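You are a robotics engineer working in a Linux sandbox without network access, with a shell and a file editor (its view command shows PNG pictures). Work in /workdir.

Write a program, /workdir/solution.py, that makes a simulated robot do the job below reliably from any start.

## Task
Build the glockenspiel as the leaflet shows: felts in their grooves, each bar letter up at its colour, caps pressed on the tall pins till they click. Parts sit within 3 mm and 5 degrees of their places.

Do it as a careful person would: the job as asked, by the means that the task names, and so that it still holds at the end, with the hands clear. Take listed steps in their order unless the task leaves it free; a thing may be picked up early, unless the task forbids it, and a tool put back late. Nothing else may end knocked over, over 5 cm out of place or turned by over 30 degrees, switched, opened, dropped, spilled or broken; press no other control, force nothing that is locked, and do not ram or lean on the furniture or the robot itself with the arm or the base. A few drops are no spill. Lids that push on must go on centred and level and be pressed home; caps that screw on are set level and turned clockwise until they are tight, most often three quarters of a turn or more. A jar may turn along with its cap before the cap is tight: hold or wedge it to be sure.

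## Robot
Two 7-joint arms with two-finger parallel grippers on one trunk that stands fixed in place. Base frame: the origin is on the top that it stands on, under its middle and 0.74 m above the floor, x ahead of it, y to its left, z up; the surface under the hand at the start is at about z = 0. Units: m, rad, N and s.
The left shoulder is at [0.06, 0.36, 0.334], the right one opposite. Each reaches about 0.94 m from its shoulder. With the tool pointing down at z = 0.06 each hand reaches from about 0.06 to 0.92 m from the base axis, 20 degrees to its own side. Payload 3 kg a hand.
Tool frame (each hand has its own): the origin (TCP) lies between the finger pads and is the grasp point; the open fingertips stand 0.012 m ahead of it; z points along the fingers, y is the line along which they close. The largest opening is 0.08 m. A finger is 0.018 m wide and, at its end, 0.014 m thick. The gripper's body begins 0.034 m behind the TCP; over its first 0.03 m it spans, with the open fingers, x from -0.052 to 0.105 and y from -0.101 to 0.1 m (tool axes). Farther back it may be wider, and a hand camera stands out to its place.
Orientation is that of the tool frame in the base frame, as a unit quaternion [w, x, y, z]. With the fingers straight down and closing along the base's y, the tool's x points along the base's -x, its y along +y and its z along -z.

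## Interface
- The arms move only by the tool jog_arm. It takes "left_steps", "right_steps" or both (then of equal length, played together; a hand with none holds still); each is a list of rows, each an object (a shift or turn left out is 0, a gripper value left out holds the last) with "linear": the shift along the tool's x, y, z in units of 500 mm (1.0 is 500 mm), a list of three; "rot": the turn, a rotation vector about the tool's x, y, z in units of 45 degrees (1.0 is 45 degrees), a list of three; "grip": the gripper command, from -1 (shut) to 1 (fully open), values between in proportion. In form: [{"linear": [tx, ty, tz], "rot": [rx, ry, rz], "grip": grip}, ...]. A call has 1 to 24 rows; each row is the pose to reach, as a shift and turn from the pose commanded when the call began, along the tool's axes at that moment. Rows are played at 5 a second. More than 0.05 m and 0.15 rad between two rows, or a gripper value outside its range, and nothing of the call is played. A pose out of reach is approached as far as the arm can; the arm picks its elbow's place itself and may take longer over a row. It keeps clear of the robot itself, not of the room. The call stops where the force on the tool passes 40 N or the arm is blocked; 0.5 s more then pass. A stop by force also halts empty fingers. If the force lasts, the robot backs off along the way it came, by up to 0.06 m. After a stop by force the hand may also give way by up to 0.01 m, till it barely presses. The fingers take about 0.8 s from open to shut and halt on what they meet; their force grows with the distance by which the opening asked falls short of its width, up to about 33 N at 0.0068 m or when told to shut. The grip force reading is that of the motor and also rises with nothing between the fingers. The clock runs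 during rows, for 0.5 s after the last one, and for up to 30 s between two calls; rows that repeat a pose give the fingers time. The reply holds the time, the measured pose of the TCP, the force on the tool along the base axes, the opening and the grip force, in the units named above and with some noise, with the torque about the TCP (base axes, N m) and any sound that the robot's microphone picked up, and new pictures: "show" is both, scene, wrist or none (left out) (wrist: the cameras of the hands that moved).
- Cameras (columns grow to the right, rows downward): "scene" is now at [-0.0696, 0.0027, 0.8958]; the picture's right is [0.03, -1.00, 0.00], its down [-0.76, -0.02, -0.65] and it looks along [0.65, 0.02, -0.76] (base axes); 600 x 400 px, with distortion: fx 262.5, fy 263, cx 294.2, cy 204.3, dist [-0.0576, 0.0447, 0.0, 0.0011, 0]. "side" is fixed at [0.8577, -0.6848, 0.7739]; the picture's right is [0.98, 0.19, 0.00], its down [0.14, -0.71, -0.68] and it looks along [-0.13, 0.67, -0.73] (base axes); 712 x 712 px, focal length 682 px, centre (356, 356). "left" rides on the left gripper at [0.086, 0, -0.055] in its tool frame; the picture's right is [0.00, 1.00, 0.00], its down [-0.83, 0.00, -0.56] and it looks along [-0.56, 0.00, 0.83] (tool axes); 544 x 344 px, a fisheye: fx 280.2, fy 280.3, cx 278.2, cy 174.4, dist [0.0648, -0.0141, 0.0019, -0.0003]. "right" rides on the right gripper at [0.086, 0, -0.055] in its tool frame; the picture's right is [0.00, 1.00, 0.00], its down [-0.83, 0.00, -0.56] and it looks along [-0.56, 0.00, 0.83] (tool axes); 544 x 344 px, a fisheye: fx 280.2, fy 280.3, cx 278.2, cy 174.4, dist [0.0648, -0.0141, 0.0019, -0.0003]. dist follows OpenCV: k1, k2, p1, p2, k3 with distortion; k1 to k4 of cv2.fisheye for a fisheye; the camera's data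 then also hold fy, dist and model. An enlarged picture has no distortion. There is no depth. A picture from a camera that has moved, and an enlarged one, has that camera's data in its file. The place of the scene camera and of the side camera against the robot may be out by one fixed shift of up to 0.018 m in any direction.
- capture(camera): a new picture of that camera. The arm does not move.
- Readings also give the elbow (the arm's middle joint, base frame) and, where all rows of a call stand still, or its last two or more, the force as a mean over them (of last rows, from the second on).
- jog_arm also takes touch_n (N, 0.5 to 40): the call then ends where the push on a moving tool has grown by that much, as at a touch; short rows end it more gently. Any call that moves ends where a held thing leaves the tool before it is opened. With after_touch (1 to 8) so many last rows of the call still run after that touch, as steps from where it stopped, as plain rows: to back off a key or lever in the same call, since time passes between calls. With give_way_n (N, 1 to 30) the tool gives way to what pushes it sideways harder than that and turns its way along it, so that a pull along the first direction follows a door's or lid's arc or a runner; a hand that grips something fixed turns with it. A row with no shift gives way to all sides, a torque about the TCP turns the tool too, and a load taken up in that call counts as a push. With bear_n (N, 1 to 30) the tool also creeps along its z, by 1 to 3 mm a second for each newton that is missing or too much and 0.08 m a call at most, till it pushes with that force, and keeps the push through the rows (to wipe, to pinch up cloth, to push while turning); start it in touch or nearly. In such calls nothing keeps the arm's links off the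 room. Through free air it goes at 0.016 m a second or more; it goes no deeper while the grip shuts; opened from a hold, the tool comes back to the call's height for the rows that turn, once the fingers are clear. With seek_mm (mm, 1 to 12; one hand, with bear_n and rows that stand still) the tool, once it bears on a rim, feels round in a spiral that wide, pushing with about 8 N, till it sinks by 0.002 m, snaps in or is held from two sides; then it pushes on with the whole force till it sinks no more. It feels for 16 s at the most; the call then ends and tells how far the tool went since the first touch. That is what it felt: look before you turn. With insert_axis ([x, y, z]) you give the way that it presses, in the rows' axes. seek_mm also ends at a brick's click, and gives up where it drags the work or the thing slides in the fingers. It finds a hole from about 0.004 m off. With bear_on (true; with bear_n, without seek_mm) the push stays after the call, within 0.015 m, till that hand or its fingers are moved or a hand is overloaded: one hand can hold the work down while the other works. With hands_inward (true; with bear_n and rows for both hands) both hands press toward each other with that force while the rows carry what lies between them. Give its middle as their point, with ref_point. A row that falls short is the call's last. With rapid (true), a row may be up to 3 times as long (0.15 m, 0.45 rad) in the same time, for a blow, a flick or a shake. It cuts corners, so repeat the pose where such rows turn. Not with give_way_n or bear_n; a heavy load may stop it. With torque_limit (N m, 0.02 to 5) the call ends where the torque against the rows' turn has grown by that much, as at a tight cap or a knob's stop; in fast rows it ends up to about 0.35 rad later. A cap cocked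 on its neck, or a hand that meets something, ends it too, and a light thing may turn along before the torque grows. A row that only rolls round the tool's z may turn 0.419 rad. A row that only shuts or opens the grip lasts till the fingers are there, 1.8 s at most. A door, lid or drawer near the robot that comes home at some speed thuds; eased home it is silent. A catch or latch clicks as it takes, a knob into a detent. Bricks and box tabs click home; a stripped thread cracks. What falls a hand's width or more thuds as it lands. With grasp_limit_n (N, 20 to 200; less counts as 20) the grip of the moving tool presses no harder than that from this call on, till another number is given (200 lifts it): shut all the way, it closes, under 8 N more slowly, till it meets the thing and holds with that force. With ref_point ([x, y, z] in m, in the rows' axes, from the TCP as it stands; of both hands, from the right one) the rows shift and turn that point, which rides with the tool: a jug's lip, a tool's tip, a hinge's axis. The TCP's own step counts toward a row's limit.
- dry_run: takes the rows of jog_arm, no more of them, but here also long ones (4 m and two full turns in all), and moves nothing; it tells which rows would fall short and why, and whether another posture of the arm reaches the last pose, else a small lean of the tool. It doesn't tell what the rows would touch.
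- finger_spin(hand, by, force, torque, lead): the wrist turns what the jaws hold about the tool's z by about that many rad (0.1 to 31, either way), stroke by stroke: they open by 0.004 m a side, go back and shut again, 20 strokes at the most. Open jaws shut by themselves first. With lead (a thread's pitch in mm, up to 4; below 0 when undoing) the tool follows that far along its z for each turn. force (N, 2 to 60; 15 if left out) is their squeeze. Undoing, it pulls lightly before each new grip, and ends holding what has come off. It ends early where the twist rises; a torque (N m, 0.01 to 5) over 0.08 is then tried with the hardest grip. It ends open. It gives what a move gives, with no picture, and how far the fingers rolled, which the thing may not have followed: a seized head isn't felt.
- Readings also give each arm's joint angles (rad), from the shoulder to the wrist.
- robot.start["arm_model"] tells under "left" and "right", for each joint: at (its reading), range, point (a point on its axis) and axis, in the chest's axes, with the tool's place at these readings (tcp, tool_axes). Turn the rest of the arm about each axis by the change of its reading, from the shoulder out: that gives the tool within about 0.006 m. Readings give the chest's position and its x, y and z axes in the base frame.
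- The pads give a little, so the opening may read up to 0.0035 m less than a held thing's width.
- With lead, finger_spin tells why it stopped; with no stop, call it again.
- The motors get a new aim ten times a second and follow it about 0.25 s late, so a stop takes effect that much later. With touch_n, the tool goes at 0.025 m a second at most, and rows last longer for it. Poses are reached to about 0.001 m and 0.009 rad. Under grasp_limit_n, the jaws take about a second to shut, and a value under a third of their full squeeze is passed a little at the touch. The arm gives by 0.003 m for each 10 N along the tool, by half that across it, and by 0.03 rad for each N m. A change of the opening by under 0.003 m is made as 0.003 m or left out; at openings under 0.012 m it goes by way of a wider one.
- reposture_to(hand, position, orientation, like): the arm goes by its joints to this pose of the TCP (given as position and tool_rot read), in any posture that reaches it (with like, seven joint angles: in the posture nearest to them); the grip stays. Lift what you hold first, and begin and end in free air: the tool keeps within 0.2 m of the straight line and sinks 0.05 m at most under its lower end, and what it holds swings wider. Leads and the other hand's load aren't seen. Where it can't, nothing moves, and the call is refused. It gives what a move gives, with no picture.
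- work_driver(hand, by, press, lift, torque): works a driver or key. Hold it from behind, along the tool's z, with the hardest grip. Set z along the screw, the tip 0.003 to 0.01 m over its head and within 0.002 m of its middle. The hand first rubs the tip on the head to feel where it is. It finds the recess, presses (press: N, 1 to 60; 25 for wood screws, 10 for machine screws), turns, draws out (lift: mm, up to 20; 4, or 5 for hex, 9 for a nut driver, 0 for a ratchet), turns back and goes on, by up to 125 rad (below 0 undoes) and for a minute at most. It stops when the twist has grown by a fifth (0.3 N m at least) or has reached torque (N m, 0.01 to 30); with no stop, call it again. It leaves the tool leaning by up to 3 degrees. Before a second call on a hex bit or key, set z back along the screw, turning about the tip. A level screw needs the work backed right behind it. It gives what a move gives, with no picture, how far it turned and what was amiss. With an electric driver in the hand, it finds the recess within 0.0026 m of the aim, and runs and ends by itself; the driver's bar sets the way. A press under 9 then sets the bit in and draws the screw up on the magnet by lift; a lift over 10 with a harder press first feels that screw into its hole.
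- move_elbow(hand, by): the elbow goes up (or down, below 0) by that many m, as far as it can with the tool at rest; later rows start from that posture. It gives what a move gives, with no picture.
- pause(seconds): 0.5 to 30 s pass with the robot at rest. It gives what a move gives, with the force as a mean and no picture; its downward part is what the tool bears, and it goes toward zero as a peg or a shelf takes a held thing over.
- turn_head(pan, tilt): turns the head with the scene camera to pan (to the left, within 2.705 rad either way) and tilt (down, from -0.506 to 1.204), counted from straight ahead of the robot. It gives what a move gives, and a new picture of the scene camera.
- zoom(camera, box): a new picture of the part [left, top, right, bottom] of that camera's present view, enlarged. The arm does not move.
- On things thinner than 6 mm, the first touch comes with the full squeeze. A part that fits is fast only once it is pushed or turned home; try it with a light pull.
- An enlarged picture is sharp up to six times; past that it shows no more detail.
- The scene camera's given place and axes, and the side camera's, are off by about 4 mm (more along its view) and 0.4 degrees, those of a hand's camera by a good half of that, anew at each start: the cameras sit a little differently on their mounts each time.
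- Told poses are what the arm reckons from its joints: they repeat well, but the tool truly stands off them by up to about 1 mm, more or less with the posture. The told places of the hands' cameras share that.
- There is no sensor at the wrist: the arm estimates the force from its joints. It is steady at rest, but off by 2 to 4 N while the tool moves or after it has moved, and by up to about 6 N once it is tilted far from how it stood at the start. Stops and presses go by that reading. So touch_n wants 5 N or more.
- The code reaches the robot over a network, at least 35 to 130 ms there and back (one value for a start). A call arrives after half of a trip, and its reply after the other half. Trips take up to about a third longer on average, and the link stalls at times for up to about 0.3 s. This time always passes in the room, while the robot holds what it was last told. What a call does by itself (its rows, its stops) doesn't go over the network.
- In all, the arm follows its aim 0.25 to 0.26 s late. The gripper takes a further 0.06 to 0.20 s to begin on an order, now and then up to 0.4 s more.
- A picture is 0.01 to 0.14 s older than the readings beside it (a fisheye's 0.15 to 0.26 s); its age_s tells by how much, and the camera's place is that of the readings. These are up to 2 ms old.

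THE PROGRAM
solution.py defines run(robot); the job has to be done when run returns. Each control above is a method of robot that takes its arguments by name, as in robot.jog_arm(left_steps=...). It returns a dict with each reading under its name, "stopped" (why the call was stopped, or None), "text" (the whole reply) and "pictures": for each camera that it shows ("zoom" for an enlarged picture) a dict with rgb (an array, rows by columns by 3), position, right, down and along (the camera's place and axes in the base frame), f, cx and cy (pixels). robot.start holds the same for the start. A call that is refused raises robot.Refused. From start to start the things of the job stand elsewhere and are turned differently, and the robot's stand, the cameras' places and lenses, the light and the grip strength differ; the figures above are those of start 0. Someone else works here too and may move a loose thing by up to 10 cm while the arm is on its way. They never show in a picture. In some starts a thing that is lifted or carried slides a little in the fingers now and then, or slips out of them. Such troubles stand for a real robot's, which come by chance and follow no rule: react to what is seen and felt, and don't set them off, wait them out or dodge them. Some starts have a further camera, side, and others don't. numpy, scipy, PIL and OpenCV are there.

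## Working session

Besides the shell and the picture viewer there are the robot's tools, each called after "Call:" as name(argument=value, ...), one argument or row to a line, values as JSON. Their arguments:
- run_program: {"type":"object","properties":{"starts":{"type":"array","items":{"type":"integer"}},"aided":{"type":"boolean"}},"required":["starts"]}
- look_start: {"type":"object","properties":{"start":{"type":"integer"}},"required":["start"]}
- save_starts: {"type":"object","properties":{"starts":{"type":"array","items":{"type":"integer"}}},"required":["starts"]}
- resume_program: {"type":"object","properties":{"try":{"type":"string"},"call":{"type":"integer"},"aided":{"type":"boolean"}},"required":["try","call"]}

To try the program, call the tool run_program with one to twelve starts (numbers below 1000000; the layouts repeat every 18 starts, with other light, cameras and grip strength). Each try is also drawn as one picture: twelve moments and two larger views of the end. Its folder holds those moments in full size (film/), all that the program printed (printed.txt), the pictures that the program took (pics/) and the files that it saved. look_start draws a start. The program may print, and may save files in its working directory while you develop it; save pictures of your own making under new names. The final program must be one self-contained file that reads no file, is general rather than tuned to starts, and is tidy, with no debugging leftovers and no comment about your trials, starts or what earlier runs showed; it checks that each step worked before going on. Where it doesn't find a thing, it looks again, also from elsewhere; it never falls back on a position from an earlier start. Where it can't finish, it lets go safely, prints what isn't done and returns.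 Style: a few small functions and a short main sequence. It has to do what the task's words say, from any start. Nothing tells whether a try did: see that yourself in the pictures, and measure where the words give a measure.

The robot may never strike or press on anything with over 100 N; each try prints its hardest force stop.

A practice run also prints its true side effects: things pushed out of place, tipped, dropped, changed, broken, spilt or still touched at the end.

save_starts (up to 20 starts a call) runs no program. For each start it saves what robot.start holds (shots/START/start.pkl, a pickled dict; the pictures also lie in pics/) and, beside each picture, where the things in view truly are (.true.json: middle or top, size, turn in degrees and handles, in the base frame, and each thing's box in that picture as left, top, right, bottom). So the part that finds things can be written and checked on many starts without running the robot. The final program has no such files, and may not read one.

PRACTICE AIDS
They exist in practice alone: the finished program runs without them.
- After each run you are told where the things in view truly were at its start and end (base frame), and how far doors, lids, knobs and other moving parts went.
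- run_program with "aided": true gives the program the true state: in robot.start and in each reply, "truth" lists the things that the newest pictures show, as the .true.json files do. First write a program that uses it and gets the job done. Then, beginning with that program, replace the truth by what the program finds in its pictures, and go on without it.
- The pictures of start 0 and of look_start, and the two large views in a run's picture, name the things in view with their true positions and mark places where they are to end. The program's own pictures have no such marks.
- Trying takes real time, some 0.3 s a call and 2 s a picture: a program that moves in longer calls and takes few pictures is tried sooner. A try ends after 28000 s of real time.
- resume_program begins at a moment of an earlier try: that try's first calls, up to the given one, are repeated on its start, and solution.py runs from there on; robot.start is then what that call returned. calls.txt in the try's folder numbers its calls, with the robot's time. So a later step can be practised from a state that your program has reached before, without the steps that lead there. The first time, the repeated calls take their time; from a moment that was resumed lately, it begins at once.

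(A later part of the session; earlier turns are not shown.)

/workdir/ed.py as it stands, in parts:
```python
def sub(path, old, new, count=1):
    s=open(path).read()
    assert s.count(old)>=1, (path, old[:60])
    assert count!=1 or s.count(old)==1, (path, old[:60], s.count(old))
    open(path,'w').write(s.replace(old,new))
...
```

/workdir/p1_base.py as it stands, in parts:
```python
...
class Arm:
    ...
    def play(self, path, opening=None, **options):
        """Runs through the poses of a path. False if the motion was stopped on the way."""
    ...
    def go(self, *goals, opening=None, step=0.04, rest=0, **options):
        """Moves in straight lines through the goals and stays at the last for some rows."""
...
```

```bash
cd /workdir && sed -n 272,285p p3_job.py; cat e5.py dbg.py build.py mkres.py show.py tr.py ed.py
```

```text
    def in_hand(self, arm, guess):
        view = arm.look(NEAR_BOX)
        felt, score, _ = fit([view], lambda eye: felt_outline(eye, arm.opening + 0.0003), view.hand @ guess,
                             (0.005, 0.0003, 0.001, 0, 1, 0.3), (0.006, 0.004, 0.002, 0.001, 0.0006))
        mark([view], 'felt', felt, score); say('  in hand', inv(view.hand) @ felt)  #D
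        if score < 0.5 or not is_near(inv(view.hand) @ felt, inv(self.hold), (0.008, 0.001, 0.004, 1, 2, 1)):
            raise Missed("it does not lie in the fingers as it should")
        return inv(view.hand) @ felt

    def tuck(self, arm, seat, held):
        """Dips one lower edge into the groove, slides it into the groove's corner and rolls it upright."""
        foot = pose_at((0, 0, -FELT[2] / 2))
        above, dipped, *path = (seat @ foot @ pose_at(np.array(mm) / 1000, roll=roll) @ inv(held @ foot) for *mm, roll in (


# ---- practice only: lets go of strips on their way, to exercise the recovery
import random, builtins
def print(*a):
    if "purpose" not in str(a): builtins.print(*a)
def inject(arm, part, rng, first):
    """Makes the next fit_in of this part begin with a drop somewhere on the carry."""
    normal = part.fit_in
    def dropping(holder, held):
        part.fit_in = normal
        seat = holder.frame @ part.seat
        if isinstance(part, Felt):
            seat, held = seat @ pose_at(yaw=90 + 90 * holder.side), lengthwise(held)
        goal = seat @ inv(held)
        z = holder.frame[2, 3] + TRAVEL_HEIGHT
        a, b = holder.coordinates(holder.pose), holder.coordinates(goal)
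        u = rng.uniform(0.1, 1.0)
        c = a + u * (b - a); c[2] = z; a[2] = z
        P = lambda c: pose_at(c[:3], c[3])
        holder.go(P(a), step=0.025)
        holder.go(P(c))
        say('DROP', u, holder.pose)
        holder.load = 0
        d = c + (b - a) * 0.12; d[2] = z
        holder.play([P(d)] * 3, 0.05)
        raise Missed('dropped on purpose')
    part.fit_in = dropping

def run(robot):
    left, right = Arm(robot, "left"), Arm(robot, "right")
    left.other, right.other, left.fitted = right, left, right.fitted
    rng = random.Random(str(robot.start['left_position']) + 'a')
    steps = [(right, Felt(side)) for side in (-1, 1)]
    steps += [(right if note < 4 else left, Bar(note)) for note in range(8)]
    calibrate(left); calibrate(right)
    bad = 0
    for arm, part in steps:
        inject(arm, part, rng, True)
        t = max(left.reading['time_s'], right.reading['time_s'])
        try:
            install(arm, part, 8)
            print('OK', part.name, round(max(left.reading['time_s'], right.reading['time_s']) - t))
        except Stuck as trouble:
            print('FAILED', trouble)
            bad += 1
            if isinstance(part, Felt) or bad == 2:
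                break
    left.park(); right.park()


# ---- debugging aids
LOG = []
NOTE = []
CALLS = [0]
def fmt(T):
    return f"({T[0,3]*1000:.1f} {T[1,3]*1000:.1f} {T[2,3]*1000:.1f} | {' '.join(f'{a:.2f}' for a in angles(T))})"
def fd(d):
    return '[' + ' '.join(f'{v*1000:.2f}' for v in d[:3]) + ' | ' + ' '.join(f'{np.degrees(v):.2f}' for v in d[3:]) + ']'
def say(*a):
    s = ' '.join(fmt(x) if isinstance(x, np.ndarray) and x.shape == (4, 4) else (f'{x:.4g}' if isinstance(x, float) else str(x)) for x in a)
    NOTE.append(s)
def trace(arm, path, opening, options):
    r = arm.reading
    extra = [l for l in r['text'].split('\n') if not l.startswith(('left', 'right', 'chest', 'head', 'time_s'))]
    say('   .', r['time_s'], arm.name[0], arm.pose, 'err', fd(difference(path[-1], arm.pose)), 'w', r[arm.name + '_width'], 'E', round(r[arm.name + '_elbow'][2], 2), 'F', r[arm.name + '_ft_force'], options or '', '!! ' + ' / '.join(extra) if extra else '')
def keep(arm, view, picture):
    view.number = len(LOG)
    LOG.append(dict(arm=arm.name, pic={k: v for k, v in picture.items() if k != 'rgb'}, mount=arm.mount.copy(), opening=arm.opening, frame=arm.frame, time=arm.reading['time_s'], fits=[]))
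    say('   view', view.number, arm.name)
def mark(views, name, pose, score):
    for v in views:
        if hasattr(v, 'number') and v.number < len(LOG): LOG[v.number]['fits'].append((name, pose, score))
    say(' fit', name, [getattr(v, 'number', -1) for v in views], pose, f'{score:.2f}')
def dump():
    pickle.dump(LOG, open('log.pkl', 'wb'))
    open('trace.txt', 'w').write('\n'.join(NOTE) + '\n')
import sys,re
final=len(sys.argv)>1 and sys.argv[1]=='final'
last=sys.argv[1] if len(sys.argv)>1 and not final else None
parts=['p1_base.py']+([] if final else ['dbg.py'])+['p2_find.py','p3_job.py']+([last] if last else [])
import os
s=''.join(open(p).read() for p in parts if os.path.exists(p))
if final:
    s=''.join(l for l in s.splitlines(True) if not l.rstrip().endswith('#D'))
else:
    s+='''

_run = run
def run(robot):
    try:
        _run(robot)
    finally:
        dump()
'''
open('solution.py','w').write(s); compile(s,'solution.py','exec'); print(len(s.splitlines()),'lines')
# usage: mkres.py RUN_START body.py : experiment that resumes with that try's calibration -> solution.py
import sys,pickle,glob,os
r,_,st=sys.argv[1].partition('_')
L=pickle.load(open(glob.glob(f'runs/{int(r):03d}_start{st}/log.pkl')[0],'rb'))
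cal={}
for n in ('left','right'):
    ls=[l for l in L if l['arm']==n and l['frame'] is not None]
    if ls: cal[n]=(ls[-1]['frame'].tolist(),ls[-1]['mount'].tolist())
for n in ('left','right'): cal.setdefault(n,next(iter(cal.values())))
open('tmp/res.py','w').write(f'''

CAL={cal!r}
def resumed(robot, count=0):
    left, right = Arm(robot, "left"), Arm(robot, "right")
    left.other, right.other, left.fitted = right, left, right.fitted
    for a in (left, right):
        a.frame, a.mount = map(np.array, CAL[a.name])
    steps = [(right, Felt(side)) for side in (-1, 1)]
    steps += [(right if note < 4 else left, Bar(note)) for note in range(8)]
    steps += [(right if note < 4 else left, Cap(note)) for note in reversed(range(8))]
    right.fitted += [p for _, p in steps[:count]]
    return left, right, steps[count:]
'''+open(sys.argv[2]).read())
os.system('python3 build.py tmp/res.py')
# usage: show.py run cols scale n1 n2 ... (n with suffix r = raw, no overlay)
import sys,glob,pickle,os
from PIL import Image
exec(open('/workdir/p1_base.py').read()+open('/workdir/dbg.py').read()+open('/workdir/p2_find.py').read())
def load(run):
    r,_,st=str(run).partition('_')
    d=sorted(glob.glob(f'/workdir/runs/{int(r):03d}_*'+(f'start{st}' if st else '')))[0]
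    L=pickle.load(open(d+'/log.pkl','rb'))
    fs=sorted((f for f in glob.glob(d+'/pics/*.png') if not os.path.basename(f).startswith('000_')),key=lambda f:int(os.path.basename(f).split('_')[0]))
    assert len(fs)==len(L),(len(fs),len(L))
    def view(n):
        l=L[n]; pic=dict(l['pic'],rgb=np.array(Image.open(fs[n]).convert('RGB')))
        v=View(pic,l['mount'],l['opening']); v.rgb=pic['rgb']; v.info=l; v.number=10**6
        return v
    return L,view
def outline_of(name):
    return {'frame':frame_outline,'felt':felt_outline,'ffelt':fallen_felt_outline,'cap':cap_outline}.get(name) or bar_outline(int(name[-1]),name[0]=='f')
def draw(v,fits,sc,gamma=0.7,text=''):
    im=cv2.resize((255*(v.rgb/255)**gamma).astype(np.uint8),None,fx=sc,fy=sc,interpolation=cv2.INTER_AREA if sc<1 else cv2.INTER_CUBIC)
    for name,pose,score in fits:
        rows=outline_of(name)(place(inv(pose),v.camera[:3,3])); P=place(pose,rows[:,:3]); P=P[v.sees(P)]
        for u in (v.project(P)+0.5)*sc-0.5: cv2.circle(im,(int(u[0]*16),int(u[1]*16)),10,(0,255,0) if name!='frame' else (0,255,255),-1,cv2.LINE_AA,4)
        text+=f' {name}:{score:.2f}'
    cv2.putText(im,text,(2,14),0,0.45,(255,255,0),1)
    return im
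def montage(ims,cols,out='/workdir/tmp/m1.png'):
    w=max(i.shape[1] for i in ims);h=max(i.shape[0] for i in ims)
    W=np.zeros((h*((len(ims)+cols-1)//cols),w*cols,3),np.uint8)
    for k,i in enumerate(ims): W[k//cols*h:k//cols*h+i.shape[0],k%cols*w:k%cols*w+i.shape[1]]=i
    Image.fromarray(W).save(out)
if __name__=='__main__':
    L,view=load(sys.argv[1]); ims=[]
    for a in sys.argv[4:]:
        v=view(int(a.rstrip('r'))); ims.append(draw(v,[] if a.endswith('r') else v.info['fits'],float(sys.argv[3]),text=a))
    montage(ims,int(sys.argv[2]))
# usage: tr.py RUN_START [part substring] : trace without plain moves and wide-view candidates
import sys,glob,re
r,_,st=sys.argv[1].partition('_')
t=open(glob.glob(f'runs/{int(r):03d}_start{st}/trace.txt')[0]).read().split('===== ')
moves='-m' in sys.argv
want=[a for a in sys.argv[2:] if a!='-m']
for sec in t:
    if want and not any(sec.split('\n')[0].endswith(w) for w in want): continue
    for l in sec.split('\n'):
        if l.startswith('   view') or l.startswith('  match') or re.match(r' fit cap \[\d+\].*0.00 0.00 0.00\)',l) or re.match(r' fit bar\d \[\d+\].* 0\.[0-2]\d$',l): continue
        if l.startswith('   .'):
            if '!!' not in l and not moves: continue
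            l=re.sub(r'; the commanded pose.*','',l); l=l.replace('the force on the tool changed by as much as was asked','TOUCH').replace(' (left hand)','').replace(' (right hand)','').replace('it sank and bears again, or is held from two sides','SANK').replace('the left tool went since the first touch','went').replace('the right tool went since the first touch','went')
            l=re.sub(r'err \[(\S+ \S+ \S+) \|[^\]]*\]',r'e[\1]',l)
        print(l[:260])

def sub(path, old, new, count=1):
    s=open(path).read()
    assert s.count(old)>=1, (path, old[:60])
    assert count!=1 or s.count(old)==1, (path, old[:60], s.count(old))
    open(path,'w').write(s.replace(old,new))
def between(path, a, b, new):
    s=open(path).read()
    i=s.index(a); j=s.index(b,i) if b else len(s)
    open(path,'w').write(s[:i]+new+s[j:])
```

```bash
cd /workdir && python3 build.py e5.py
```

```text
1306 lines
```

Call:
run_program(
  starts=[1,2,4,5,10,16],
)

```text
start 1: the program ran to its end; ended at 460 s after 234 calls; force stops 0; side effects: none; picture: runs/013_start1/film.png
truly, at the start (base frame, m): felt strip middle [0.722, -0.04, 0.019], turned 90.0 degrees; felt strip middle [0.769, -0.04, 0.019], turned 90.0 degrees; low c chime bar middle [0.63, -0.33, 0.024], turned -180.0 degrees; d chime bar middle [0.52, -0.33, 0.024], turned -180.0 degrees; e chime bar middle [0.685, -0.33, 0.024], turned 180.0 degrees; f chime bar middle [0.575, -0.33, 0.024], turned -180.0 degrees; g chime bar middle [0.63, 0.25, 0.024], turned -180.0 degrees; a chime bar middle [0.52, 0.25, 0.024], turned -180.0 degrees; b chime bar middle [0.685, 0.25, 0.024], turned -180.0 degrees; high c chime bar middle [0.575, 0.25, 0.024], turned -180.0 degrees; pin cap middle [0.758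, -0.24, 0.021], turned -90.0 degrees; pin cap middle [0.721, -0.292, 0.019], turned 106.0 degrees; pin cap middle [0.794, -0.458, 0.007], turned -145.0 degrees; pin cap middle [0.687, -0.457, 0.007], turned 131.0 degrees; pin cap middle [0.758, 0.16, 0.021], turned -90.0 degrees; pin cap middle [0.814, 0.189, 0.007], turned -98.0 degrees
truly, at the end (base frame, m): felt strip middle [0.567, -0.042, 0.045], turned 87.0 degrees; felt strip middle [0.769, -0.04, 0.019], turned 90.0 degrees; low c chime bar middle [0.63, -0.33, 0.024], turned -180.0 degrees; d chime bar middle [0.52, -0.33, 0.024], turned -180.0 degrees; e chime bar middle [0.685, -0.33, 0.024], turned 180.0 degrees; f chime bar middle [0.575, -0.33, 0.024], turned -180.0 degrees; g chime bar middle [0.63, 0.25, 0.024], turned -180.0 degrees; a chime bar middle [0.52, 0.25, 0.024], turned -180.0 degrees; b chime bar middle [0.685, 0.25, 0.024], turned -180.0 degrees; high c chime bar middle [0.575, 0.25, 0.024], turned -180.0 degrees; pin cap middle [0.758, -0.24, 0.021], turned -90.0 degrees; pin cap middle [0.718, -0.292, 0.019], turned 178.0 degrees; pin cap middle [0.794, -0.458, 0.007], turned -145.0 degrees; pin cap middle [0.687, -0.457, 0.007], turned 131.0 degrees; pin cap middle [0.758, 0.16, 0.021], turned -90.0 degrees; pin cap middle [0.814, 0.189, 0.007], turned -98.0 degrees
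the near felt: it has shifted in the fingers; looking again
FAILED the near felt could not be fitted

start 2: the program crashed; ended at 318 s after 150 calls; force stops 0; side effects: gl bar0 is still touched; picture: runs/013_start2/film.png
truly, at the start (base frame, m): felt strip middle [0.722, 0.01, 0.019], turned 90.0 degrees; felt strip middle [0.769, 0.01, 0.019], turned 90.0 degrees; low c chime bar middle [0.63, -0.28, 0.024], turned 180.0 degrees; d chime bar middle [0.52, -0.28, 0.024], turned 180.0 degrees; e chime bar middle [0.685, -0.28, 0.024], turned 180.0 degrees; f chime bar middle [0.575, -0.28, 0.024], turned 180.0 degrees; g chime bar middle [0.63, 0.3, 0.024], turned 180.0 degrees; a chime bar middle [0.52, 0.3, 0.024], turned 180.0 degrees; b chime bar middle [0.685, 0.3, 0.024], turned 180.0 degrees; high c chime bar middle [0.575, 0.3, 0.024], turned 180.0 degrees; pin cap middle [0.751, -0.205, 0.019], turned -141.0 degrees; pin cap middle [0.787, -0.258, 0.019], turned 101.0 degrees; pin cap middle [0.797, -0.324, 0.019], turned 145.0 degrees; pin cap middle [0.705, -0.38, 0.019], turned -113.0 degrees; pin cap middle [0.788, 0.228, 0.019], turned -132.0 degrees; pin cap middle [0.758, 0.26, 0.021], turned -90.0 degrees
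truly, at the end (base frame, m): felt strip middle [0.566, 0.011, 0.045], turned 87.0 degrees; felt strip middle [0.624, 0.01, 0.045], turned 93.0 degrees; low c chime bar middle [0.604, -0.153, 0.092], turned 111.0 degrees; d chime bar middle [0.52, -0.28, 0.024], turned 180.0 degrees; e chime bar middle [0.685, -0.28, 0.024], turned 180.0 degrees; f chime bar middle [0.575, -0.28, 0.024], turned 180.0 degrees; g chime bar middle [0.63, 0.3, 0.024], turned 180.0 degrees; a chime bar middle [0.52, 0.3, 0.024], turned 180.0 degrees; b chime bar middle [0.685, 0.3, 0.024], turned 180.0 degrees; high c chime bar middle [0.575, 0.3, 0.024], turned 180.0 degrees; pin cap middle [0.749, -0.202, 0.019], turned 133.0 degrees; pin cap middle [0.784, -0.258, 0.019], turned -176.0 degrees; pin cap middle [0.795, -0.327, 0.019], turned -124.0 degrees; pin cap middle [0.701, -0.379, 0.019], turned 159.0 degrees; pin cap middle [0.786, 0.23, 0.019], turned 139.0 degrees; pin cap middle [0.758, 0.26, 0.021], turned -90.0 degrees
OK the near felt 101
the far felt: there was no room for the fingers, so it was pushed along; looking again
OK the far felt 137
Traceback (most recent call last):
  File "solution.py", line 1304, in run
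    _run(robot)
    ~~~~^^^^^^^
  File "solution.py", line 1291, in run
    install(arm, part, 8)
    ~~~~~~~^^^^^^^^^^^^^^
  File "solution.py", line 1224, in install
    expected, lost_at = part.move(arm, pose), None
                        ~~~~~~~~~^^^^^^^^^^^
  File "solution.py", line 911, in move
    seated = roll == 0 and self.fit_in(arm, held)
                           ~~~~~~~~~~~^^^^^^^^^^^
  File "solution.py", line 1275, in dropping
    holder.play([P(d)] * 3, 0.05)
    ~~~~~~~~~~~^^^^^^^^^^^^^^^^^^
  File "solution.py", line 347, in play
    self.reading = self.robot.jog_arm(**{self.name + "_steps": rows}, **options)
                   ~~~~~~~~~~~~~~~~~~^^^^^^^^^^^^^^^^^^^^^^^^^^^^^^^^^^^^^^^^^^^
Refused: row 1 steps farther than a row can; nothing moved

start 4: the program ran to its end; ended at 401 s after 183 calls; force stops 0; side effects: none; picture: runs/013_start4/film.png
truly, at the start (base frame, m): felt strip middle [0.722, 0.01, 0.019], turned 90.0 degrees; felt strip middle [0.769, 0.01, 0.019], turned 90.0 degrees; low c chime bar middle [0.63, -0.28, 0.024], turned -180.0 degrees; d chime bar middle [0.52, -0.28, 0.024], turned -180.0 degrees; e chime bar middle [0.685, -0.28, 0.024], turned 180.0 degrees; f chime bar middle [0.575, -0.28, 0.024], turned -180.0 degrees; g chime bar middle [0.63, 0.3, 0.024], turned -180.0 degrees; a chime bar middle [0.52, 0.3, 0.024], turned -180.0 degrees; b chime bar middle [0.685, 0.3, 0.024], turned -180.0 degrees; high c chime bar middle [0.575, 0.3, 0.024], turned -180.0 degrees; pin cap middle [0.735, -0.19, 0.019], turned 52.0 degrees; pin cap middle [0.8, -0.245, 0.019], turned 170.0 degrees; pin cap middle [0.742, -0.293, 0.019], turned 75.0 degrees; pin cap middle [0.775, -0.359,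 0.019], turned -89.0 degrees; pin cap middle [0.758, 0.21, 0.021], turned -90.0 degrees; pin cap middle [0.818, 0.242, 0.007], turned 33.0 degrees
truly, at the end (base frame, m): felt strip middle [0.567, 0.011, 0.045], turned 87.0 degrees; felt strip middle [0.677, 0.007, 0.019], turned 92.0 degrees; low c chime bar middle [0.63, -0.278, 0.024], turned -180.0 degrees; d chime bar middle [0.52, -0.278, 0.024], turned -180.0 degrees; e chime bar middle [0.685, -0.278, 0.024], turned -180.0 degrees; f chime bar middle [0.575, -0.278, 0.024], turned -180.0 degrees; g chime bar middle [0.63, 0.302, 0.024], turned -180.0 degrees; a chime bar middle [0.52, 0.302, 0.024], turned -180.0 degrees; b chime bar middle [0.685, 0.302, 0.024], turned -180.0 degrees; high c chime bar middle [0.575, 0.302, 0.024], turned -180.0 degrees; pin cap middle [0.733, -0.186, 0.019], turned 131.0 degrees; pin cap middle [0.815, -0.264, 0.007], turned 47.0 degrees; pin cap middle [0.739, -0.29, 0.019], turned 157.0 degrees; pin cap middle [0.772, -0.358, 0.019], turned -171.0 degrees; pin cap middle [0.758, 0.212, 0.021], turned -90.0 degrees; pin cap middle [0.818, 0.242, 0.007], turned 33.0 degrees
OK the near felt 102
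the far felt: there was no room for the fingers, so it was pushed along; looking again
the far felt: there was no room for the fingers, so it was pushed along; looking again
the far felt: there was no room for the fingers, so it was pushed along; looking again
the far felt: there was no room for the fingers, so it was pushed along; looking again
the far felt: there was no room for the fingers, so it was pushed along; looking again
the far felt: there was no room for the fingers, so it was pushed along; looking again
the far felt: there was no room for the fingers, so it was pushed along; looking again
FAILED the far felt could not be fitted

start 5: the program crashed; ended at 390 s after 188 calls; force stops 0; side effects: gl bar0 is still touched; picture: runs/013_start5/film.png
truly, at the start (base frame, m): felt strip middle [0.722, -0.04, 0.019], turned 90.0 degrees; felt strip middle [0.778, -0.089, 0.019], turned -98.0 degrees; low c chime bar middle [0.63, -0.33, 0.024], turned 180.0 degrees; d chime bar middle [0.52, -0.33, 0.024], turned 180.0 degrees; e chime bar middle [0.685, -0.33, 0.024], turned 180.0 degrees; f chime bar middle [0.575, -0.33, 0.024], turned 180.0 degrees; g chime bar middle [0.63, 0.25, 0.024], turned 180.0 degrees; a chime bar middle [0.52, 0.25, 0.024], turned 180.0 degrees; b chime bar middle [0.685, 0.25, 0.024], turned 180.0 degrees; high c chime bar middle [0.575, 0.25, 0.024], turned 180.0 degrees; pin cap middle [0.814, -0.272, 0.007], turned 144.0 degrees; pin cap middle [0.758, -0.29, 0.021], turned -90.0 degrees; pin cap middle [0.741, -0.324, 0.019], turned -176.0 degrees; pin cap middle [0.742, -0.423, 0.019], turned -84.0 degrees; pin cap middle [0.813, 0.16, 0.007], turned 166.0 degrees; pin cap middle [0.767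, 0.23, 0.019], turned 8.0 degrees
truly, at the end (base frame, m): felt strip middle [0.567, -0.042, 0.045], turned 87.0 degrees; felt strip middle [0.624, -0.041, 0.045], turned -87.0 degrees; low c chime bar middle [0.599, -0.178, 0.091], turned 96.0 degrees; d chime bar middle [0.52, -0.33, 0.024], turned 180.0 degrees; e chime bar middle [0.685, -0.33, 0.024], turned 180.0 degrees; f chime bar middle [0.575, -0.33, 0.024], turned 180.0 degrees; g chime bar middle [0.63, 0.25, 0.024], turned 180.0 degrees; a chime bar middle [0.52, 0.25, 0.024], turned 180.0 degrees; b chime bar middle [0.685, 0.25, 0.024], turned 180.0 degrees; high c chime bar middle [0.575, 0.25, 0.024], turned 180.0 degrees; pin cap middle [0.814, -0.272, 0.007], turned 144.0 degrees; pin cap middle [0.758, -0.29, 0.021], turned -90.0 degrees; pin cap middle [0.741, -0.321, 0.019], turned 91.0 degrees; pin cap middle [0.739, -0.424, 0.019], turned -174.0 degrees; pin cap middle [0.813, 0.16, 0.007], turned 166.0 degrees; pin cap middle [0.767, 0.233, 0.019], turned 101.0 degrees
the near felt: there was no room for the fingers, so it was pushed along; looking again
the near felt: it has shifted in the fingers; looking again
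OK the near felt 203
OK the far felt 104
Traceback (most recent call last):
  File "solution.py", line 1304, in run
    _run(robot)
    ~~~~^^^^^^^
  File "solution.py", line 1291, in run
    install(arm, part, 8)
    ~~~~~~~^^^^^^^^^^^^^^
  File "solution.py", line 1224, in install
    expected, lost_at = part.move(arm, pose), None
                        ~~~~~~~~~^^^^^^^^^^^
  File "solution.py", line 911, in move
    seated = roll == 0 and self.fit_in(arm, held)
                           ~~~~~~~~~~~^^^^^^^^^^^
  File "solution.py", line 1275, in dropping
    holder.play([P(d)] * 3, 0.05)
    ~~~~~~~~~~~^^^^^^^^^^^^^^^^^^
  File "solution.py", line 347, in play
    self.reading = self.robot.jog_arm(**{self.name + "_steps": rows}, **options)
                   ~~~~~~~~~~~~~~~~~~^^^^^^^^^^^^^^^^^^^^^^^^^^^^^^^^^^^^^^^^^^^
Refused: row 1 steps farther than a row can; nothing moved

start 10: the program crashed; ended at 230 s after 114 calls; force stops 0; side effects: gl bar0 is still touched; picture: runs/013_start10/film.png
truly, at the start (base frame, m): felt strip middle [0.772, -0.04, 0.019], turned 90.0 degrees; felt strip middle [0.819, -0.04, 0.019], turned 90.0 degrees; low c chime bar middle [0.68, -0.33, 0.024], turned -180.0 degrees; d chime bar middle [0.57, -0.33, 0.024], turned -180.0 degrees; e chime bar middle [0.735, -0.33, 0.024], turned 180.0 degrees; f chime bar middle [0.625, -0.33, 0.024], turned -180.0 degrees; g chime bar middle [0.68, 0.25, 0.024], turned -180.0 degrees; a chime bar middle [0.57, 0.25, 0.024], turned -180.0 degrees; b chime bar middle [0.735, 0.25, 0.024], turned -180.0 degrees; high c chime bar middle [0.625, 0.25, 0.024], turned -180.0 degrees; pin cap middle [0.769, -0.259, 0.019], turned 166.0 degrees; pin cap middle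 [0.775, -0.316, 0.019], turned 164.0 degrees; pin cap middle [0.841, -0.35, 0.019], turned -99.0 degrees; pin cap middle [0.817, -0.419, 0.019], turned 147.0 degrees; pin cap middle [0.848, 0.178, 0.019], turned -98.0 degrees; pin cap middle [0.808, 0.21, 0.021], turned -90.0 degrees
truly, at the end (base frame, m): felt strip middle [0.617, -0.041, 0.045], turned 87.0 degrees; felt strip middle [0.674, -0.04, 0.045], turned 93.0 degrees; low c chime bar middle [0.658, -0.222, 0.091], turned 121.0 degrees; d chime bar middle [0.57, -0.33, 0.024], turned -180.0 degrees; e chime bar middle [0.735, -0.33, 0.024], turned 180.0 degrees; f chime bar middle [0.625, -0.33, 0.024], turned -180.0 degrees; g chime bar middle [0.68, 0.25, 0.024], turned -180.0 degrees; a chime bar middle [0.57, 0.25, 0.024], turned -180.0 degrees; b chime bar middle [0.735, 0.25, 0.024], turned -180.0 degrees; high c chime bar middle [0.625, 0.25, 0.024], turned -180.0 degrees; pin cap middle [0.768, -0.262, 0.019], turned -105.0 degrees; pin cap middle [0.774, -0.32, 0.019], turned -107.0 degrees; pin cap middle [0.838, -0.35, 0.019], turned 175.0 degrees; pin cap middle [0.815, -0.422, 0.019], turned -124.0 degrees; pin cap middle [0.845, 0.178, 0.019], turned 176.0 degrees; pin cap middle [0.808, 0.21, 0.021], turned -90.0 degrees
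OK the near felt 70
OK the far felt 75
Traceback (most recent call last):
  File "solution.py", line 1304, in run
    _run(robot)
    ~~~~^^^^^^^
  File "solution.py", line 1291, in run
    install(arm, part, 8)
    ~~~~~~~^^^^^^^^^^^^^^
  File "solution.py", line 1224, in install
    expected, lost_at = part.move(arm, pose), None
                        ~~~~~~~~~^^^^^^^^^^^
  File "solution.py", line 911, in move
    seated = roll == 0 and self.fit_in(arm, held)
                           ~~~~~~~~~~~^^^^^^^^^^^
  File "solution.py", line 1275, in dropping
    holder.play([P(d)] * 3, 0.05)
    ~~~~~~~~~~~^^^^^^^^^^^^^^^^^^
  File "solution.py", line 347, in play
    self.reading = self.robot.jog_arm(**{self.name + "_steps": rows}, **options)
                   ~~~~~~~~~~~~~~~~~~^^^^^^^^^^^^^^^^^^^^^^^^^^^^^^^^^^^^^^^^^^^
Refused: row 1 steps farther than a row can; nothing moved

start 16: the program crashed; ended at 339 s after 167 calls; force stops 0; side effects: gl bar0 is still touched; picture: runs/013_start16/film.png
truly, at the start (base frame, m): felt strip middle [0.722, 0.01, 0.019], turned 90.0 degrees; felt strip middle [0.788, 0.011, 0.019], turned -90.0 degrees; low c chime bar middle [0.63, -0.28, 0.024], turned 180.0 degrees; d chime bar middle [0.52, -0.28, 0.024], turned 180.0 degrees; e chime bar middle [0.685, -0.28, 0.024], turned 180.0 degrees; f chime bar middle [0.575, -0.28, 0.024], turned 180.0 degrees; g chime bar middle [0.63, 0.3, 0.024], turned 180.0 degrees; a chime bar middle [0.52, 0.3, 0.024], turned 180.0 degrees; b chime bar middle [0.685, 0.3, 0.024], turned 180.0 degrees; high c chime bar middle [0.575, 0.3, 0.024], turned 180.0 degrees; pin cap middle [0.729, -0.214, 0.019], turned -89.0 degrees; pin cap middle [0.724, -0.27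, 0.019], turned 166.0 degrees; pin cap middle [0.737, -0.311, 0.019], turned 11.0 degrees; pin cap middle [0.762, -0.405, 0.007], turned 165.0 degrees; pin cap middle [0.818, 0.231, 0.007], turned 153.0 degrees; pin cap middle [0.785, 0.278, 0.019], turned 123.0 degrees
truly, at the end (base frame, m): felt strip middle [0.567, 0.009, 0.045], turned 87.0 degrees; felt strip middle [0.623, 0.01, 0.045], turned -87.0 degrees; low c chime bar middle [0.597, -0.124, 0.09], turned 95.0 degrees; d chime bar middle [0.52, -0.28, 0.024], turned 180.0 degrees; e chime bar middle [0.685, -0.28, 0.024], turned 180.0 degrees; f chime bar middle [0.575, -0.28, 0.024], turned 180.0 degrees; g chime bar middle [0.63, 0.3, 0.024], turned 180.0 degrees; a chime bar middle [0.52, 0.3, 0.024], turned 180.0 degrees; b chime bar middle [0.685, 0.3, 0.024], turned 180.0 degrees; high c chime bar middle [0.575, 0.3, 0.024], turned 180.0 degrees; pin cap middle [0.726, -0.214, 0.019], turned -177.0 degrees; pin cap middle [0.723, -0.273, 0.019], turned -102.0 degrees; pin cap middle [0.738, -0.314, 0.019], turned -83.0 degrees; pin cap middle [0.762, -0.405, 0.007], turned 165.0 degrees; pin cap middle [0.818, 0.231, 0.007], turned 153.0 degrees; pin cap middle [0.783, 0.277, 0.019], turned -146.0 degrees
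OK the near felt 157
the far felt: the fingers shut to 0 mm; looking again
OK the far felt 102
Traceback (most recent call last):
  File "solution.py", line 1304, in run
    _run(robot)
    ~~~~^^^^^^^
  File "solution.py", line 1291, in run
    install(arm, part, 8)
    ~~~~~~~^^^^^^^^^^^^^^
  File "solution.py", line 1224, in install
    expected, lost_at = part.move(arm, pose), None
                        ~~~~~~~~~^^^^^^^^^^^
  File "solution.py", line 911, in move
    seated = roll == 0 and self.fit_in(arm, held)
                           ~~~~~~~~~~~^^^^^^^^^^^
  File "solution.py", line 1275, in dropping
    holder.play([P(d)] * 3, 0.05)
    ~~~~~~~~~~~^^^^^^^^^^^^^^^^^^
  File "solution.py", line 347, in play
    self.reading = self.robot.jog_arm(**{self.name + "_steps": rows}, **options)
                   ~~~~~~~~~~~~~~~~~~^^^^^^^^^^^^^^^^^^^^^^^^^^^^^^^^^^^^^^^^^^^
Refused: row 1 steps farther than a row can; nothing moved
```

```bash
cd /workdir && python3 - <<'E'
from ed import *
sub('e5.py',"holder.play([P(d)] * 3, 0.05)","holder.go(P(d), opening=0.05, rest=2)")
E
python3 tr.py 13_1 "near felt" | cut -c1-220 | head -90; grep -c leant runs/013*/trace.txt
```

```text
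the near felt
 fit felt [12] (721.1 -38.6 18.2 | 89.89 0.00 0.00) 0.93
 fit felt [12] (768.1 -38.9 18.2 | 90.08 0.00 0.00) 0.96
 fit felt [13, 14] (721.5 -38.9 17.8 | 90.07 -0.01 -0.00) 0.90
  off seat [8.65 -155.01 -27.39 | 0.00 -0.01 3.23]
  plan (-0.88, '(721.6 -110.9 29.8 | 90.07 -0.01 0.00)', (0, -72, 0, 0.0, 7.0, 0.016))
  held (72.0 -0.0 -12.0 | -0.00 0.00 -0.00) w 0.0078 roll 0
DROP 0.635 (620.3 -111.8 100.0 | 88.06 -0.09 -0.24)
MISSED dropped on purpose
 fit felt [15] (610.9 -37.0 45.3 | 87.81 0.00 0.00) 0.94
 fit felt [15] (610.9 -36.9 45.3 | 87.82 0.00 0.00) 0.94
 fit felt [15] (768.1 -38.8 18.3 | 90.03 0.00 0.00) 0.95
 fit felt [16, 17] (610.5 -38.7 46.0 | 87.98 -1.18 -0.00) 0.83
  off seat [2.72 -44.16 0.76 | 0.01 -1.18 1.14]
  plan (-0.88, '(607.9 -110.9 56.7 | 87.98 -1.18 0.00)', (0, -72, 0, 0.2, 6.8, 0.016))
  held (72.0 0.0 -12.2 | -0.00 0.00 -0.00) w 0.0123 roll -90
MISSED it has shifted in the fingers
   . 135.1 l (719.7 30.5 32.6 | -89.92 0.57 -0.08) e[0.16 0.12 3.68] w 0.0076 E 0.43 F [0.1, 1.6, 0.3] {'touch_n': 6} !! stopped in row 9: TOUCH
 fit felt [18] (719.1 -38.5 18.0 | 90.40 0.00 0.00) 0.97
 fit felt [18] (768.9 -38.8 18.1 | 89.91 0.00 0.00) 0.91
 fit felt [19, 20] (718.9 -38.9 17.6 | 90.42 -0.05 -0.00) 0.87
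  off seat [8.51 -152.40 -27.57 | 0.00 -0.05 3.58]
  plan (-0.88, '(719.4 -110.9 29.6 | 90.42 -0.05 0.00)', (0, -72, 0, 0.0, 7.0, 0.016))
  held (72.0 0.0 -12.0 | -0.00 0.00 -0.00) w 0.0078 roll 0
 fit felt [21] (567.2 -38.2 87.6 | 86.78 0.66 -0.11) 0.81
  in hand (72.1 -0.0 -11.5 | -0.06 0.93 -0.00)
   . 170.4 r (562.6 -108.8 60.6 | 86.71 -0.59 7.81) e[0.26 0.39 2.45] w 0.0078 E 0.51 F [0.6, -0.3, -0.3] {'touch_n': 7} !! stopped in row 12: TOUCH
  depth 2.614
 fit felt [22] (566.6 -39.0 88.1 | 86.91 -0.03 0.09) 0.78
  in hand (72.2 -0.1 -11.3 | -0.05 1.11 -0.00)
   . 179.3 r (562.4 -108.8 60.7 | 86.61 -0.91 7.65) e[0.25 0.45 2.99] w 0.0078 E 0.51 F [0.1, 0.2, -0.1] {'touch_n': 7} !! stopped in row 12: TOUCH
  depth 2.974
 fit felt [23] (567.3 -38.9 87.9 | 86.89 -0.07 0.17) 0.79
  in hand (72.2 -0.1 -11.1 | -0.07 1.07 -0.00)
   . 188.2 r (561.7 -108.6 60.6 | 86.77 -0.93 7.49) e[0.39 1.19 2.84] w 0.0078 E 0.51 F [-1.3, 0.3, 0.8] {'touch_n': 7} !! stopped in row 12: TOUCH
  depth 2.728
 fit felt [24] (719.9 -39.0 18.4 | 90.01 0.00 0.00) 0.97
 fit felt [24] (768.4 -38.9 18.5 | 89.98 0.00 0.00) 0.92
 fit felt [25, 26] (720.0 -39.1 17.7 | 90.09 -0.06 -0.00) 0.89
  off seat [8.35 -153.58 -27.49 | 0.00 -0.06 3.25]
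  plan (-0.88, '(720.1 -111.1 29.6 | 90.09 -0.06 -0.00)', (0, -72, 0, 0.0, 7.0, 0.016))
  held (72.0 -0.0 -12.0 | -0.00 -0.00 -0.00) w 0.0078 roll 0
 fit felt [27] (566.4 -39.2 87.5 | 87.00 0.91 -0.01) 0.76
  in hand (72.1 -0.1 -11.5 | -0.01 0.77 -0.00)
   . 227.7 r (562.5 -108.5 61.5 | 87.01 -0.84 8.22) e[0.41 0.49 3.09] w 0.0078 E 0.51 F [1.5, 1.4, -0.2] {'touch_n': 7} !! stopped in row 12: TOUCH
  depth 2.675
 fit felt [28] (566.3 -38.1 87.0 | 86.87 0.25 -0.32) 0.78
  in hand (72.1 -0.1 -11.3 | -0.04 0.90 -0.00)
   . 236.6 r (561.5 -108.7 61.4 | 86.52 -0.97 8.06) e[0.21 1.49 3.15] w 0.0078 E 0.51 F [0.6, 0.2, 0.7] {'touch_n': 7} !! stopped in row 12: TOUCH
  depth 2.867
 fit felt [29] (566.2 -38.9 87.6 | 86.92 0.10 -0.07) 0.79
  in hand (72.1 -0.1 -11.1 | -0.05 1.13 -0.00)
   . 245.7 r (562.2 -108.5 60.7 | 86.85 -0.91 8.14) e[0.49 0.74 3.01] w 0.0078 E 0.51 F [1.0, 0.6, 0.6] {'touch_n': 7} !! stopped in row 12: TOUCH
  depth 3.234
 fit felt [30] (720.4 -39.9 18.4 | 90.20 0.00 0.00) 0.97
 fit felt [30] (768.2 -39.3 18.5 | 89.96 0.00 0.00) 0.96
 fit felt [31, 32] (720.6 -40.2 17.6 | 90.21 -0.03 -0.00) 0.89
  off seat [7.26 -154.26 -27.61 | 0.00 -0.03 3.37]
  plan (-0.88, '(720.9 -112.2 29.6 | 90.21 -0.03 -0.00)', (0, -72, 0, 0.1, 6.9, 0.016))
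  held (72.0 -0.0 -12.1 | -0.00 0.00 -0.00) w 0.0078 roll 0
 fit felt [33] (566.7 -38.3 87.5 | 87.07 0.66 -0.00) 0.82
  in hand (72.2 -0.0 -11.5 | -0.03 0.85 -0.00)
   . 285 r (562.1 -109.5 61.4 | 86.53 -0.82 7.90) e[-0.49 0.93 3.04] w 0.0078 E 0.52 F [1.8, -0.6, -0.7] {'touch_n': 7} !! stopped in row 12: TOUCH
  depth 2.258
 fit felt [34] (565.8 -39.6 88.0 | 86.86 0.50 0.11) 0.80
  in hand (72.3 -0.1 -11.1 | -0.03 1.38 -0.00)
   . 294 r (562.4 -108.5 59.7 | 86.62 -0.74 7.97) e[0.74 0.38 2.48] w 0.0078 E 0.51 F [1.5, 1.4, 1.1] {'touch_n': 7} !! stopped in row 12: TOUCH
  depth 2.673
 fit felt [35] (565.9 -39.3 89.0 | 86.89 -0.10 0.14) 0.78
  in hand (72.3 -0.0 -10.9 | -0.02 1.47 -0.00)
   . 302.9 r (563.3 -109.0 60.8 | 86.83 -1.34 7.42) e[0.28 -0.37 3.92] w 0.0078 E 0.52 F [1.5, 1.1, 0.5] {'touch_n': 7} !! stopped in row 12: TOUCH
  depth 8.486
 fit felt [36] (719.0 -38.5 18.4 | 90.37 0.00 0.00) 0.97
 fit felt [36] (768.5 -38.9 18.5 | 90.11 0.00 0.00) 0.96
 fit felt [37, 38] (719.0 -38.4 17.8 | 90.31 0.02 -0.00) 0.91
  off seat [9.01 -152.49 -27.41 | -0.00 0.02 3.48]
  plan (-0.88, '(719.4 -110.4 29.8 | 90.31 0.02 0.00)', (0, -72, 0, 0.0, 7.0, 0.016))
  held (72.0 0.0 -12.0 | -0.00 0.00 -0.00) w 0.0078 roll 0
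 fit felt [39] (566.3 -39.4 87.9 | 87.14 0.88 -0.21) 0.79
  in hand (72.1 -0.0 -11.4 | -0.03 0.93 -0.00)
   . 338.9 r (562.4 -109.4 61.3 | 86.61 -0.73 8.30) e[-0.39 0.56 3.12] w 0.0078 E 0.51 F [1.2, 0.2, 0.8] {'touch_n': 7} !! stopped in row 12: TOUCH
  depth 2.593
 fit felt [40] (566.5 -38.3 87.7 | 86.85 -0.15 0.05) 0.72
  in hand (72.1 -0.1 -11.4 | -0.05 0.87 -0.00)
   . 348 r (563.1 -109.3 60.6 | 86.86 -0.75 8.13) e[-0.28 -0.19 2.56] w 0.0078 E 0.51 F [1.8, 0.1, 0.9] {'touch_n': 7} !! stopped in row 12: TOUCH
  depth 2.54
 fit felt [41] (566.8 -38.3 87.7 | 86.96 0.09 0.01) 0.84
  in hand (72.1 -0.1 -11.2 | -0.07 1.13 -0.00)
   . 357 r (562.7 -109.0 60.7 | 86.54 -0.66 7.73) e[0.01 0.18 3.08] w 0.0078 E 0.52 F [-0.6, 2.1, -1.3] {'touch_n': 7} !! stopped in row 12: TOUCH
  depth 2.915
runs/013_start1/trace.txt:0
runs/013_start10/trace.txt:0
runs/013_start16/trace.txt:0
runs/013_start2/trace.txt:0
runs/013_start4/trace.txt:0
runs/013_start5/trace.txt:0
```

```bash
cd /workdir && python3 tr.py 13_4 "far felt" | cut -c1-220 | head -70
```

```text
the far felt
 fit felt [24] (566.9 -3.8 44.9 | 86.93 0.00 0.00) 0.87
 fit felt [24] (568.2 20.3 44.9 | 86.93 0.00 0.00) 0.88
 fit felt [24] (769.2 9.2 17.9 | 89.91 0.00 0.00) 0.95
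 fit felt [25, 26] (769.8 9.8 17.0 | 90.07 0.06 0.00) 0.83
  off seat [-7.40 -145.38 -27.97 | 0.00 0.06 -3.06]
  plan (-0.88, '(769.9 -62.2 29.1 | 90.07 0.06 0.00)', (0, -72, 0, 0.0, 7.0, 0.016))
  held (72.0 -0.0 -12.0 | -0.00 0.00 0.00) w 0.0078 roll 0
DROP 0.5634 (690.0 -62.4 100.1 | 91.95 -0.48 -0.17)
MISSED dropped on purpose
 fit felt [27] (678.5 8.1 19.3 | 91.42 0.00 0.00) 0.89
 fit felt [28, 29] (679.3 10.0 20.3 | 90.19 0.17 -0.00) 0.50
 fit ffelt [28, 29] (682.8 8.4 27.0 | 91.55 -1.62 114.28) 0.64
  off seat [-4.02 -58.40 -17.93 | 114.24 -2.61 0.60]
  plan (27.94, '(685.1 -1.8 43.5 | 91.55 -1.62 18.00)', (0, -10, 24, 10.6, -0.9, 0.016))
  plan (27.99, '(684.9 3.8 43.5 | 91.55 -1.62 18.00)', (0, 30, 24, 10.4, -0.8, 0.016))
  plan (2.95, '(689.1 -178.5 30.2 | 91.55 -1.62 12.00)', (0, -132, 12, 2.6, 6.8, 0.016))
  plan (2.74, '(689.9 -178.2 31.5 | 91.55 -1.62 18.00)', (0, -112, 24, 3.4, 6.2, 0.007))
  plan (27.32, '(685.8 -28.6 43.5 | 91.55 -1.62 18.00)', (0, -72, 24, 11.3, -1.7, 0.016))
  plan (2.43, '(677.5 193.6 37.0 | 95.67 -19.21 -4.25)', (0, 132, 24, 0.0, 5.8, 0.016))
  plan (2.23, '(677.5 193.3 37.0 | 95.67 -19.21 -4.25)', (0, 112, 24, 0.0, 5.8, 0.016))
  nudge 5.698 (678.2 177.0 41.8 | -178.88 7.71 -6.39) (680.0 110.1 39.9 | -178.45 0.00 0.00)
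MISSED there was no room for the fingers, so it was pushed along
 fit felt [30] (678.4 4.6 18.0 | 91.91 0.00 0.00) 0.98
 fit felt [31, 32] (677.2 6.0 18.4 | 91.47 0.49 -0.00) 0.59
  off seat [-6.18 -52.74 -26.57 | 0.01 0.49 -1.66]
 fit ffelt [31, 32] (676.8 6.2 19.4 | 91.94 -0.01 175.24) 0.57
  off seat [-5.97 -52.26 -25.53 | 175.23 -1.81 -0.06]
  plan (37.35, '(681.7 -65.7 46.5 | 91.94 -0.01 12.00)', (0, -72, 12, 15.3, -10.1, 0.016))
  plan (37.36, '(681.4 -100.7 48.2 | 91.94 -0.01 5.00)', (0, -72, 5, 16.8, -10.8, 0.016))
  plan (1.74, '(682.1 -180.8 31.4 | 91.94 -0.01 -5.00)', (0, -132, -5, 0.0, 7.0, 0.016))
  plan (1.54, '(682.0 -180.5 31.4 | 91.94 -0.01 -5.00)', (0, -112, -5, 0.0, 7.0, 0.016))
  plan (37.35, '(680.5 -30.7 46.5 | 91.94 -0.01 12.00)', (0, -72, 12, 15.3, -10.1, 0.016))
  plan (32.15, '(669.0 190.9 40.8 | 93.06 -10.26 -7.35)', (0, 132, 5, 9.6, -3.0, 0.016))
  plan (2.87, '(667.8 210.3 31.0 | 93.71 -13.05 -10.30)', (0, 132, 5, 0.0, 6.3, 0.016))
  nudge 7.618 (689.5 -162.5 29.4 | -178.06 0.00 0.00) (686.5 -75.5 29.4 | -178.06 0.00 0.00)
   . 243.8 r (689.8 -150.1 30.5 | -178.05 0.11 0.23) e[-0.77 74.59 1.05] w 0 E 0.46 F [-0.1, -0.6, -1.5] {'touch_n': 12} !! stopped in row 5: TOUCH
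MISSED there was no room for the fingers, so it was pushed along
 fit felt [33] (677.4 2.5 18.9 | 91.64 0.00 0.00) 0.95
 fit felt [34, 35] (676.3 3.0 19.0 | 91.77 -0.22 -0.00) 0.70
  off seat [-9.12 -51.61 -25.93 | -0.00 -0.22 -1.35]
 fit ffelt [34, 35] (676.5 3.6 19.1 | 91.69 -0.07 177.14) 0.58
  off seat [-8.51 -51.82 -25.89 | 177.13 -2.22 0.05]
  plan (37.42, '(681.1 -68.3 46.5 | 91.69 -0.07 12.00)', (0, -72, 12, 15.8, -10.3, 0.016))
  plan (37.47, '(682.1 -103.3 46.5 | 91.69 -0.07 12.00)', (0, -72, 12, 15.8, -10.4, 0.016))
  plan (1.73, '(681.3 -183.3 30.8 | 91.69 -0.07 -3.00)', (0, -132, -3, 0.0, 7.0, 0.016))
  plan (1.53, '(681.3 -183.0 30.8 | 91.69 -0.07 -3.00)', (0, -112, -3, 0.0, 7.0, 0.016))
  plan (37.38, '(680.0 -33.3 46.5 | 91.69 -0.07 12.00)', (0, -72, 12, 15.8, -10.3, 0.016))
  plan (32.34, '(669.5 188.3 40.8 | 92.82 -10.34 -7.33)', (0, 132, 5, 9.8, -3.3, 0.016))
  plan (2.86, '(668.4 207.7 30.8 | 93.47 -13.13 -10.28)', (0, 132, 5, 0.0, 6.1, 0.016))
  nudge 17.61 (688.4 -165.1 28.9 | -178.31 0.00 0.00) (685.9 -78.2 29.0 | -178.31 0.00 0.00)
   . 274.1 r (688.1 -151.2 28.6 | -178.05 -0.11 -0.00) e[-0.04 73.08 -0.34] w 0 E 0.46 F [0.7, -0.9, -1.8] {'touch_n': 12} !! stopped in row 5: TOUCH
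MISSED there was no room for the fingers, so it was pushed along
 fit felt [36] (677.6 5.9 18.9 | 91.70 0.00 0.00) 0.95
 fit felt [37, 38] (676.2 5.6 18.9 | 91.85 -0.18 -0.00) 0.72
  off seat [-6.55 -51.64 -26.11 | -0.00 -0.18 -1.28]
 fit ffelt [37, 38] (677.7 8.0 21.0 | 91.83 0.01 147.20) 0.59
  off seat [-4.23 -53.35 -23.94 | 147.19 -1.66 -0.50]
  plan (45.13, '(678.7 -64.0 56.9 | 91.83 0.01 -18.00)', (0, -72, -33, 31.8, -18.6, 0.007))
  plan (44.72, '(682.0 -98.9 46.1 | 91.83 0.01 12.00)', (0, -72, 12, 21.2, -14.6, 0.016))
  plan (2.2, '(682.4 -179.0 32.3 | 91.83 0.01 -18.00)', (0, -132, -33, 7.2, 6.0, 0.016))
  plan (2.0, '(682.4 -178.7 32.3 | 91.83 0.01 -18.00)', (0, -112, -33, 7.2, 6.0, 0.016))
  plan (45.13, '(677.6 -29.1 56.9 | 91.83 0.01 -18.00)', (0, -72, -33, 31.8, -18.6, 0.007))
  plan (5.0, '(671.2 194.3 29.6 | 92.45 -7.73 -9.20)', (0, 132, 0, 4.7, 7.6, 0.016))
  plan (4.49, '(669.6 214.6 34.8 | 91.90 -2.64 -21.00)', (0, 132, -33, 9.6, 3.7, 0.016))
  nudge 20.2 (690.1 -160.7 36.8 | 91.83 0.00 0.00) (688.0 -93.8 36.8 | 91.83 0.00 0.00)
   . 304.8 r (689.9 -145.0 36.5 | 91.62 0.24 0.08) e[-51.29 -0.23 -0.28] w 0 E 0.48 F [0.4, -2.9, 0.1] {'touch_n': 12} !! stopped in row 6: TOUCH
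MISSED there was no room for the fingers, so it was pushed along
 fit felt [39] (678.5 3.1 19.0 | 92.03 0.00 0.00) 0.96
 fit felt [40, 41] (677.2 2.7 18.9 | 92.29 -0.36 -0.00) 0.69
```

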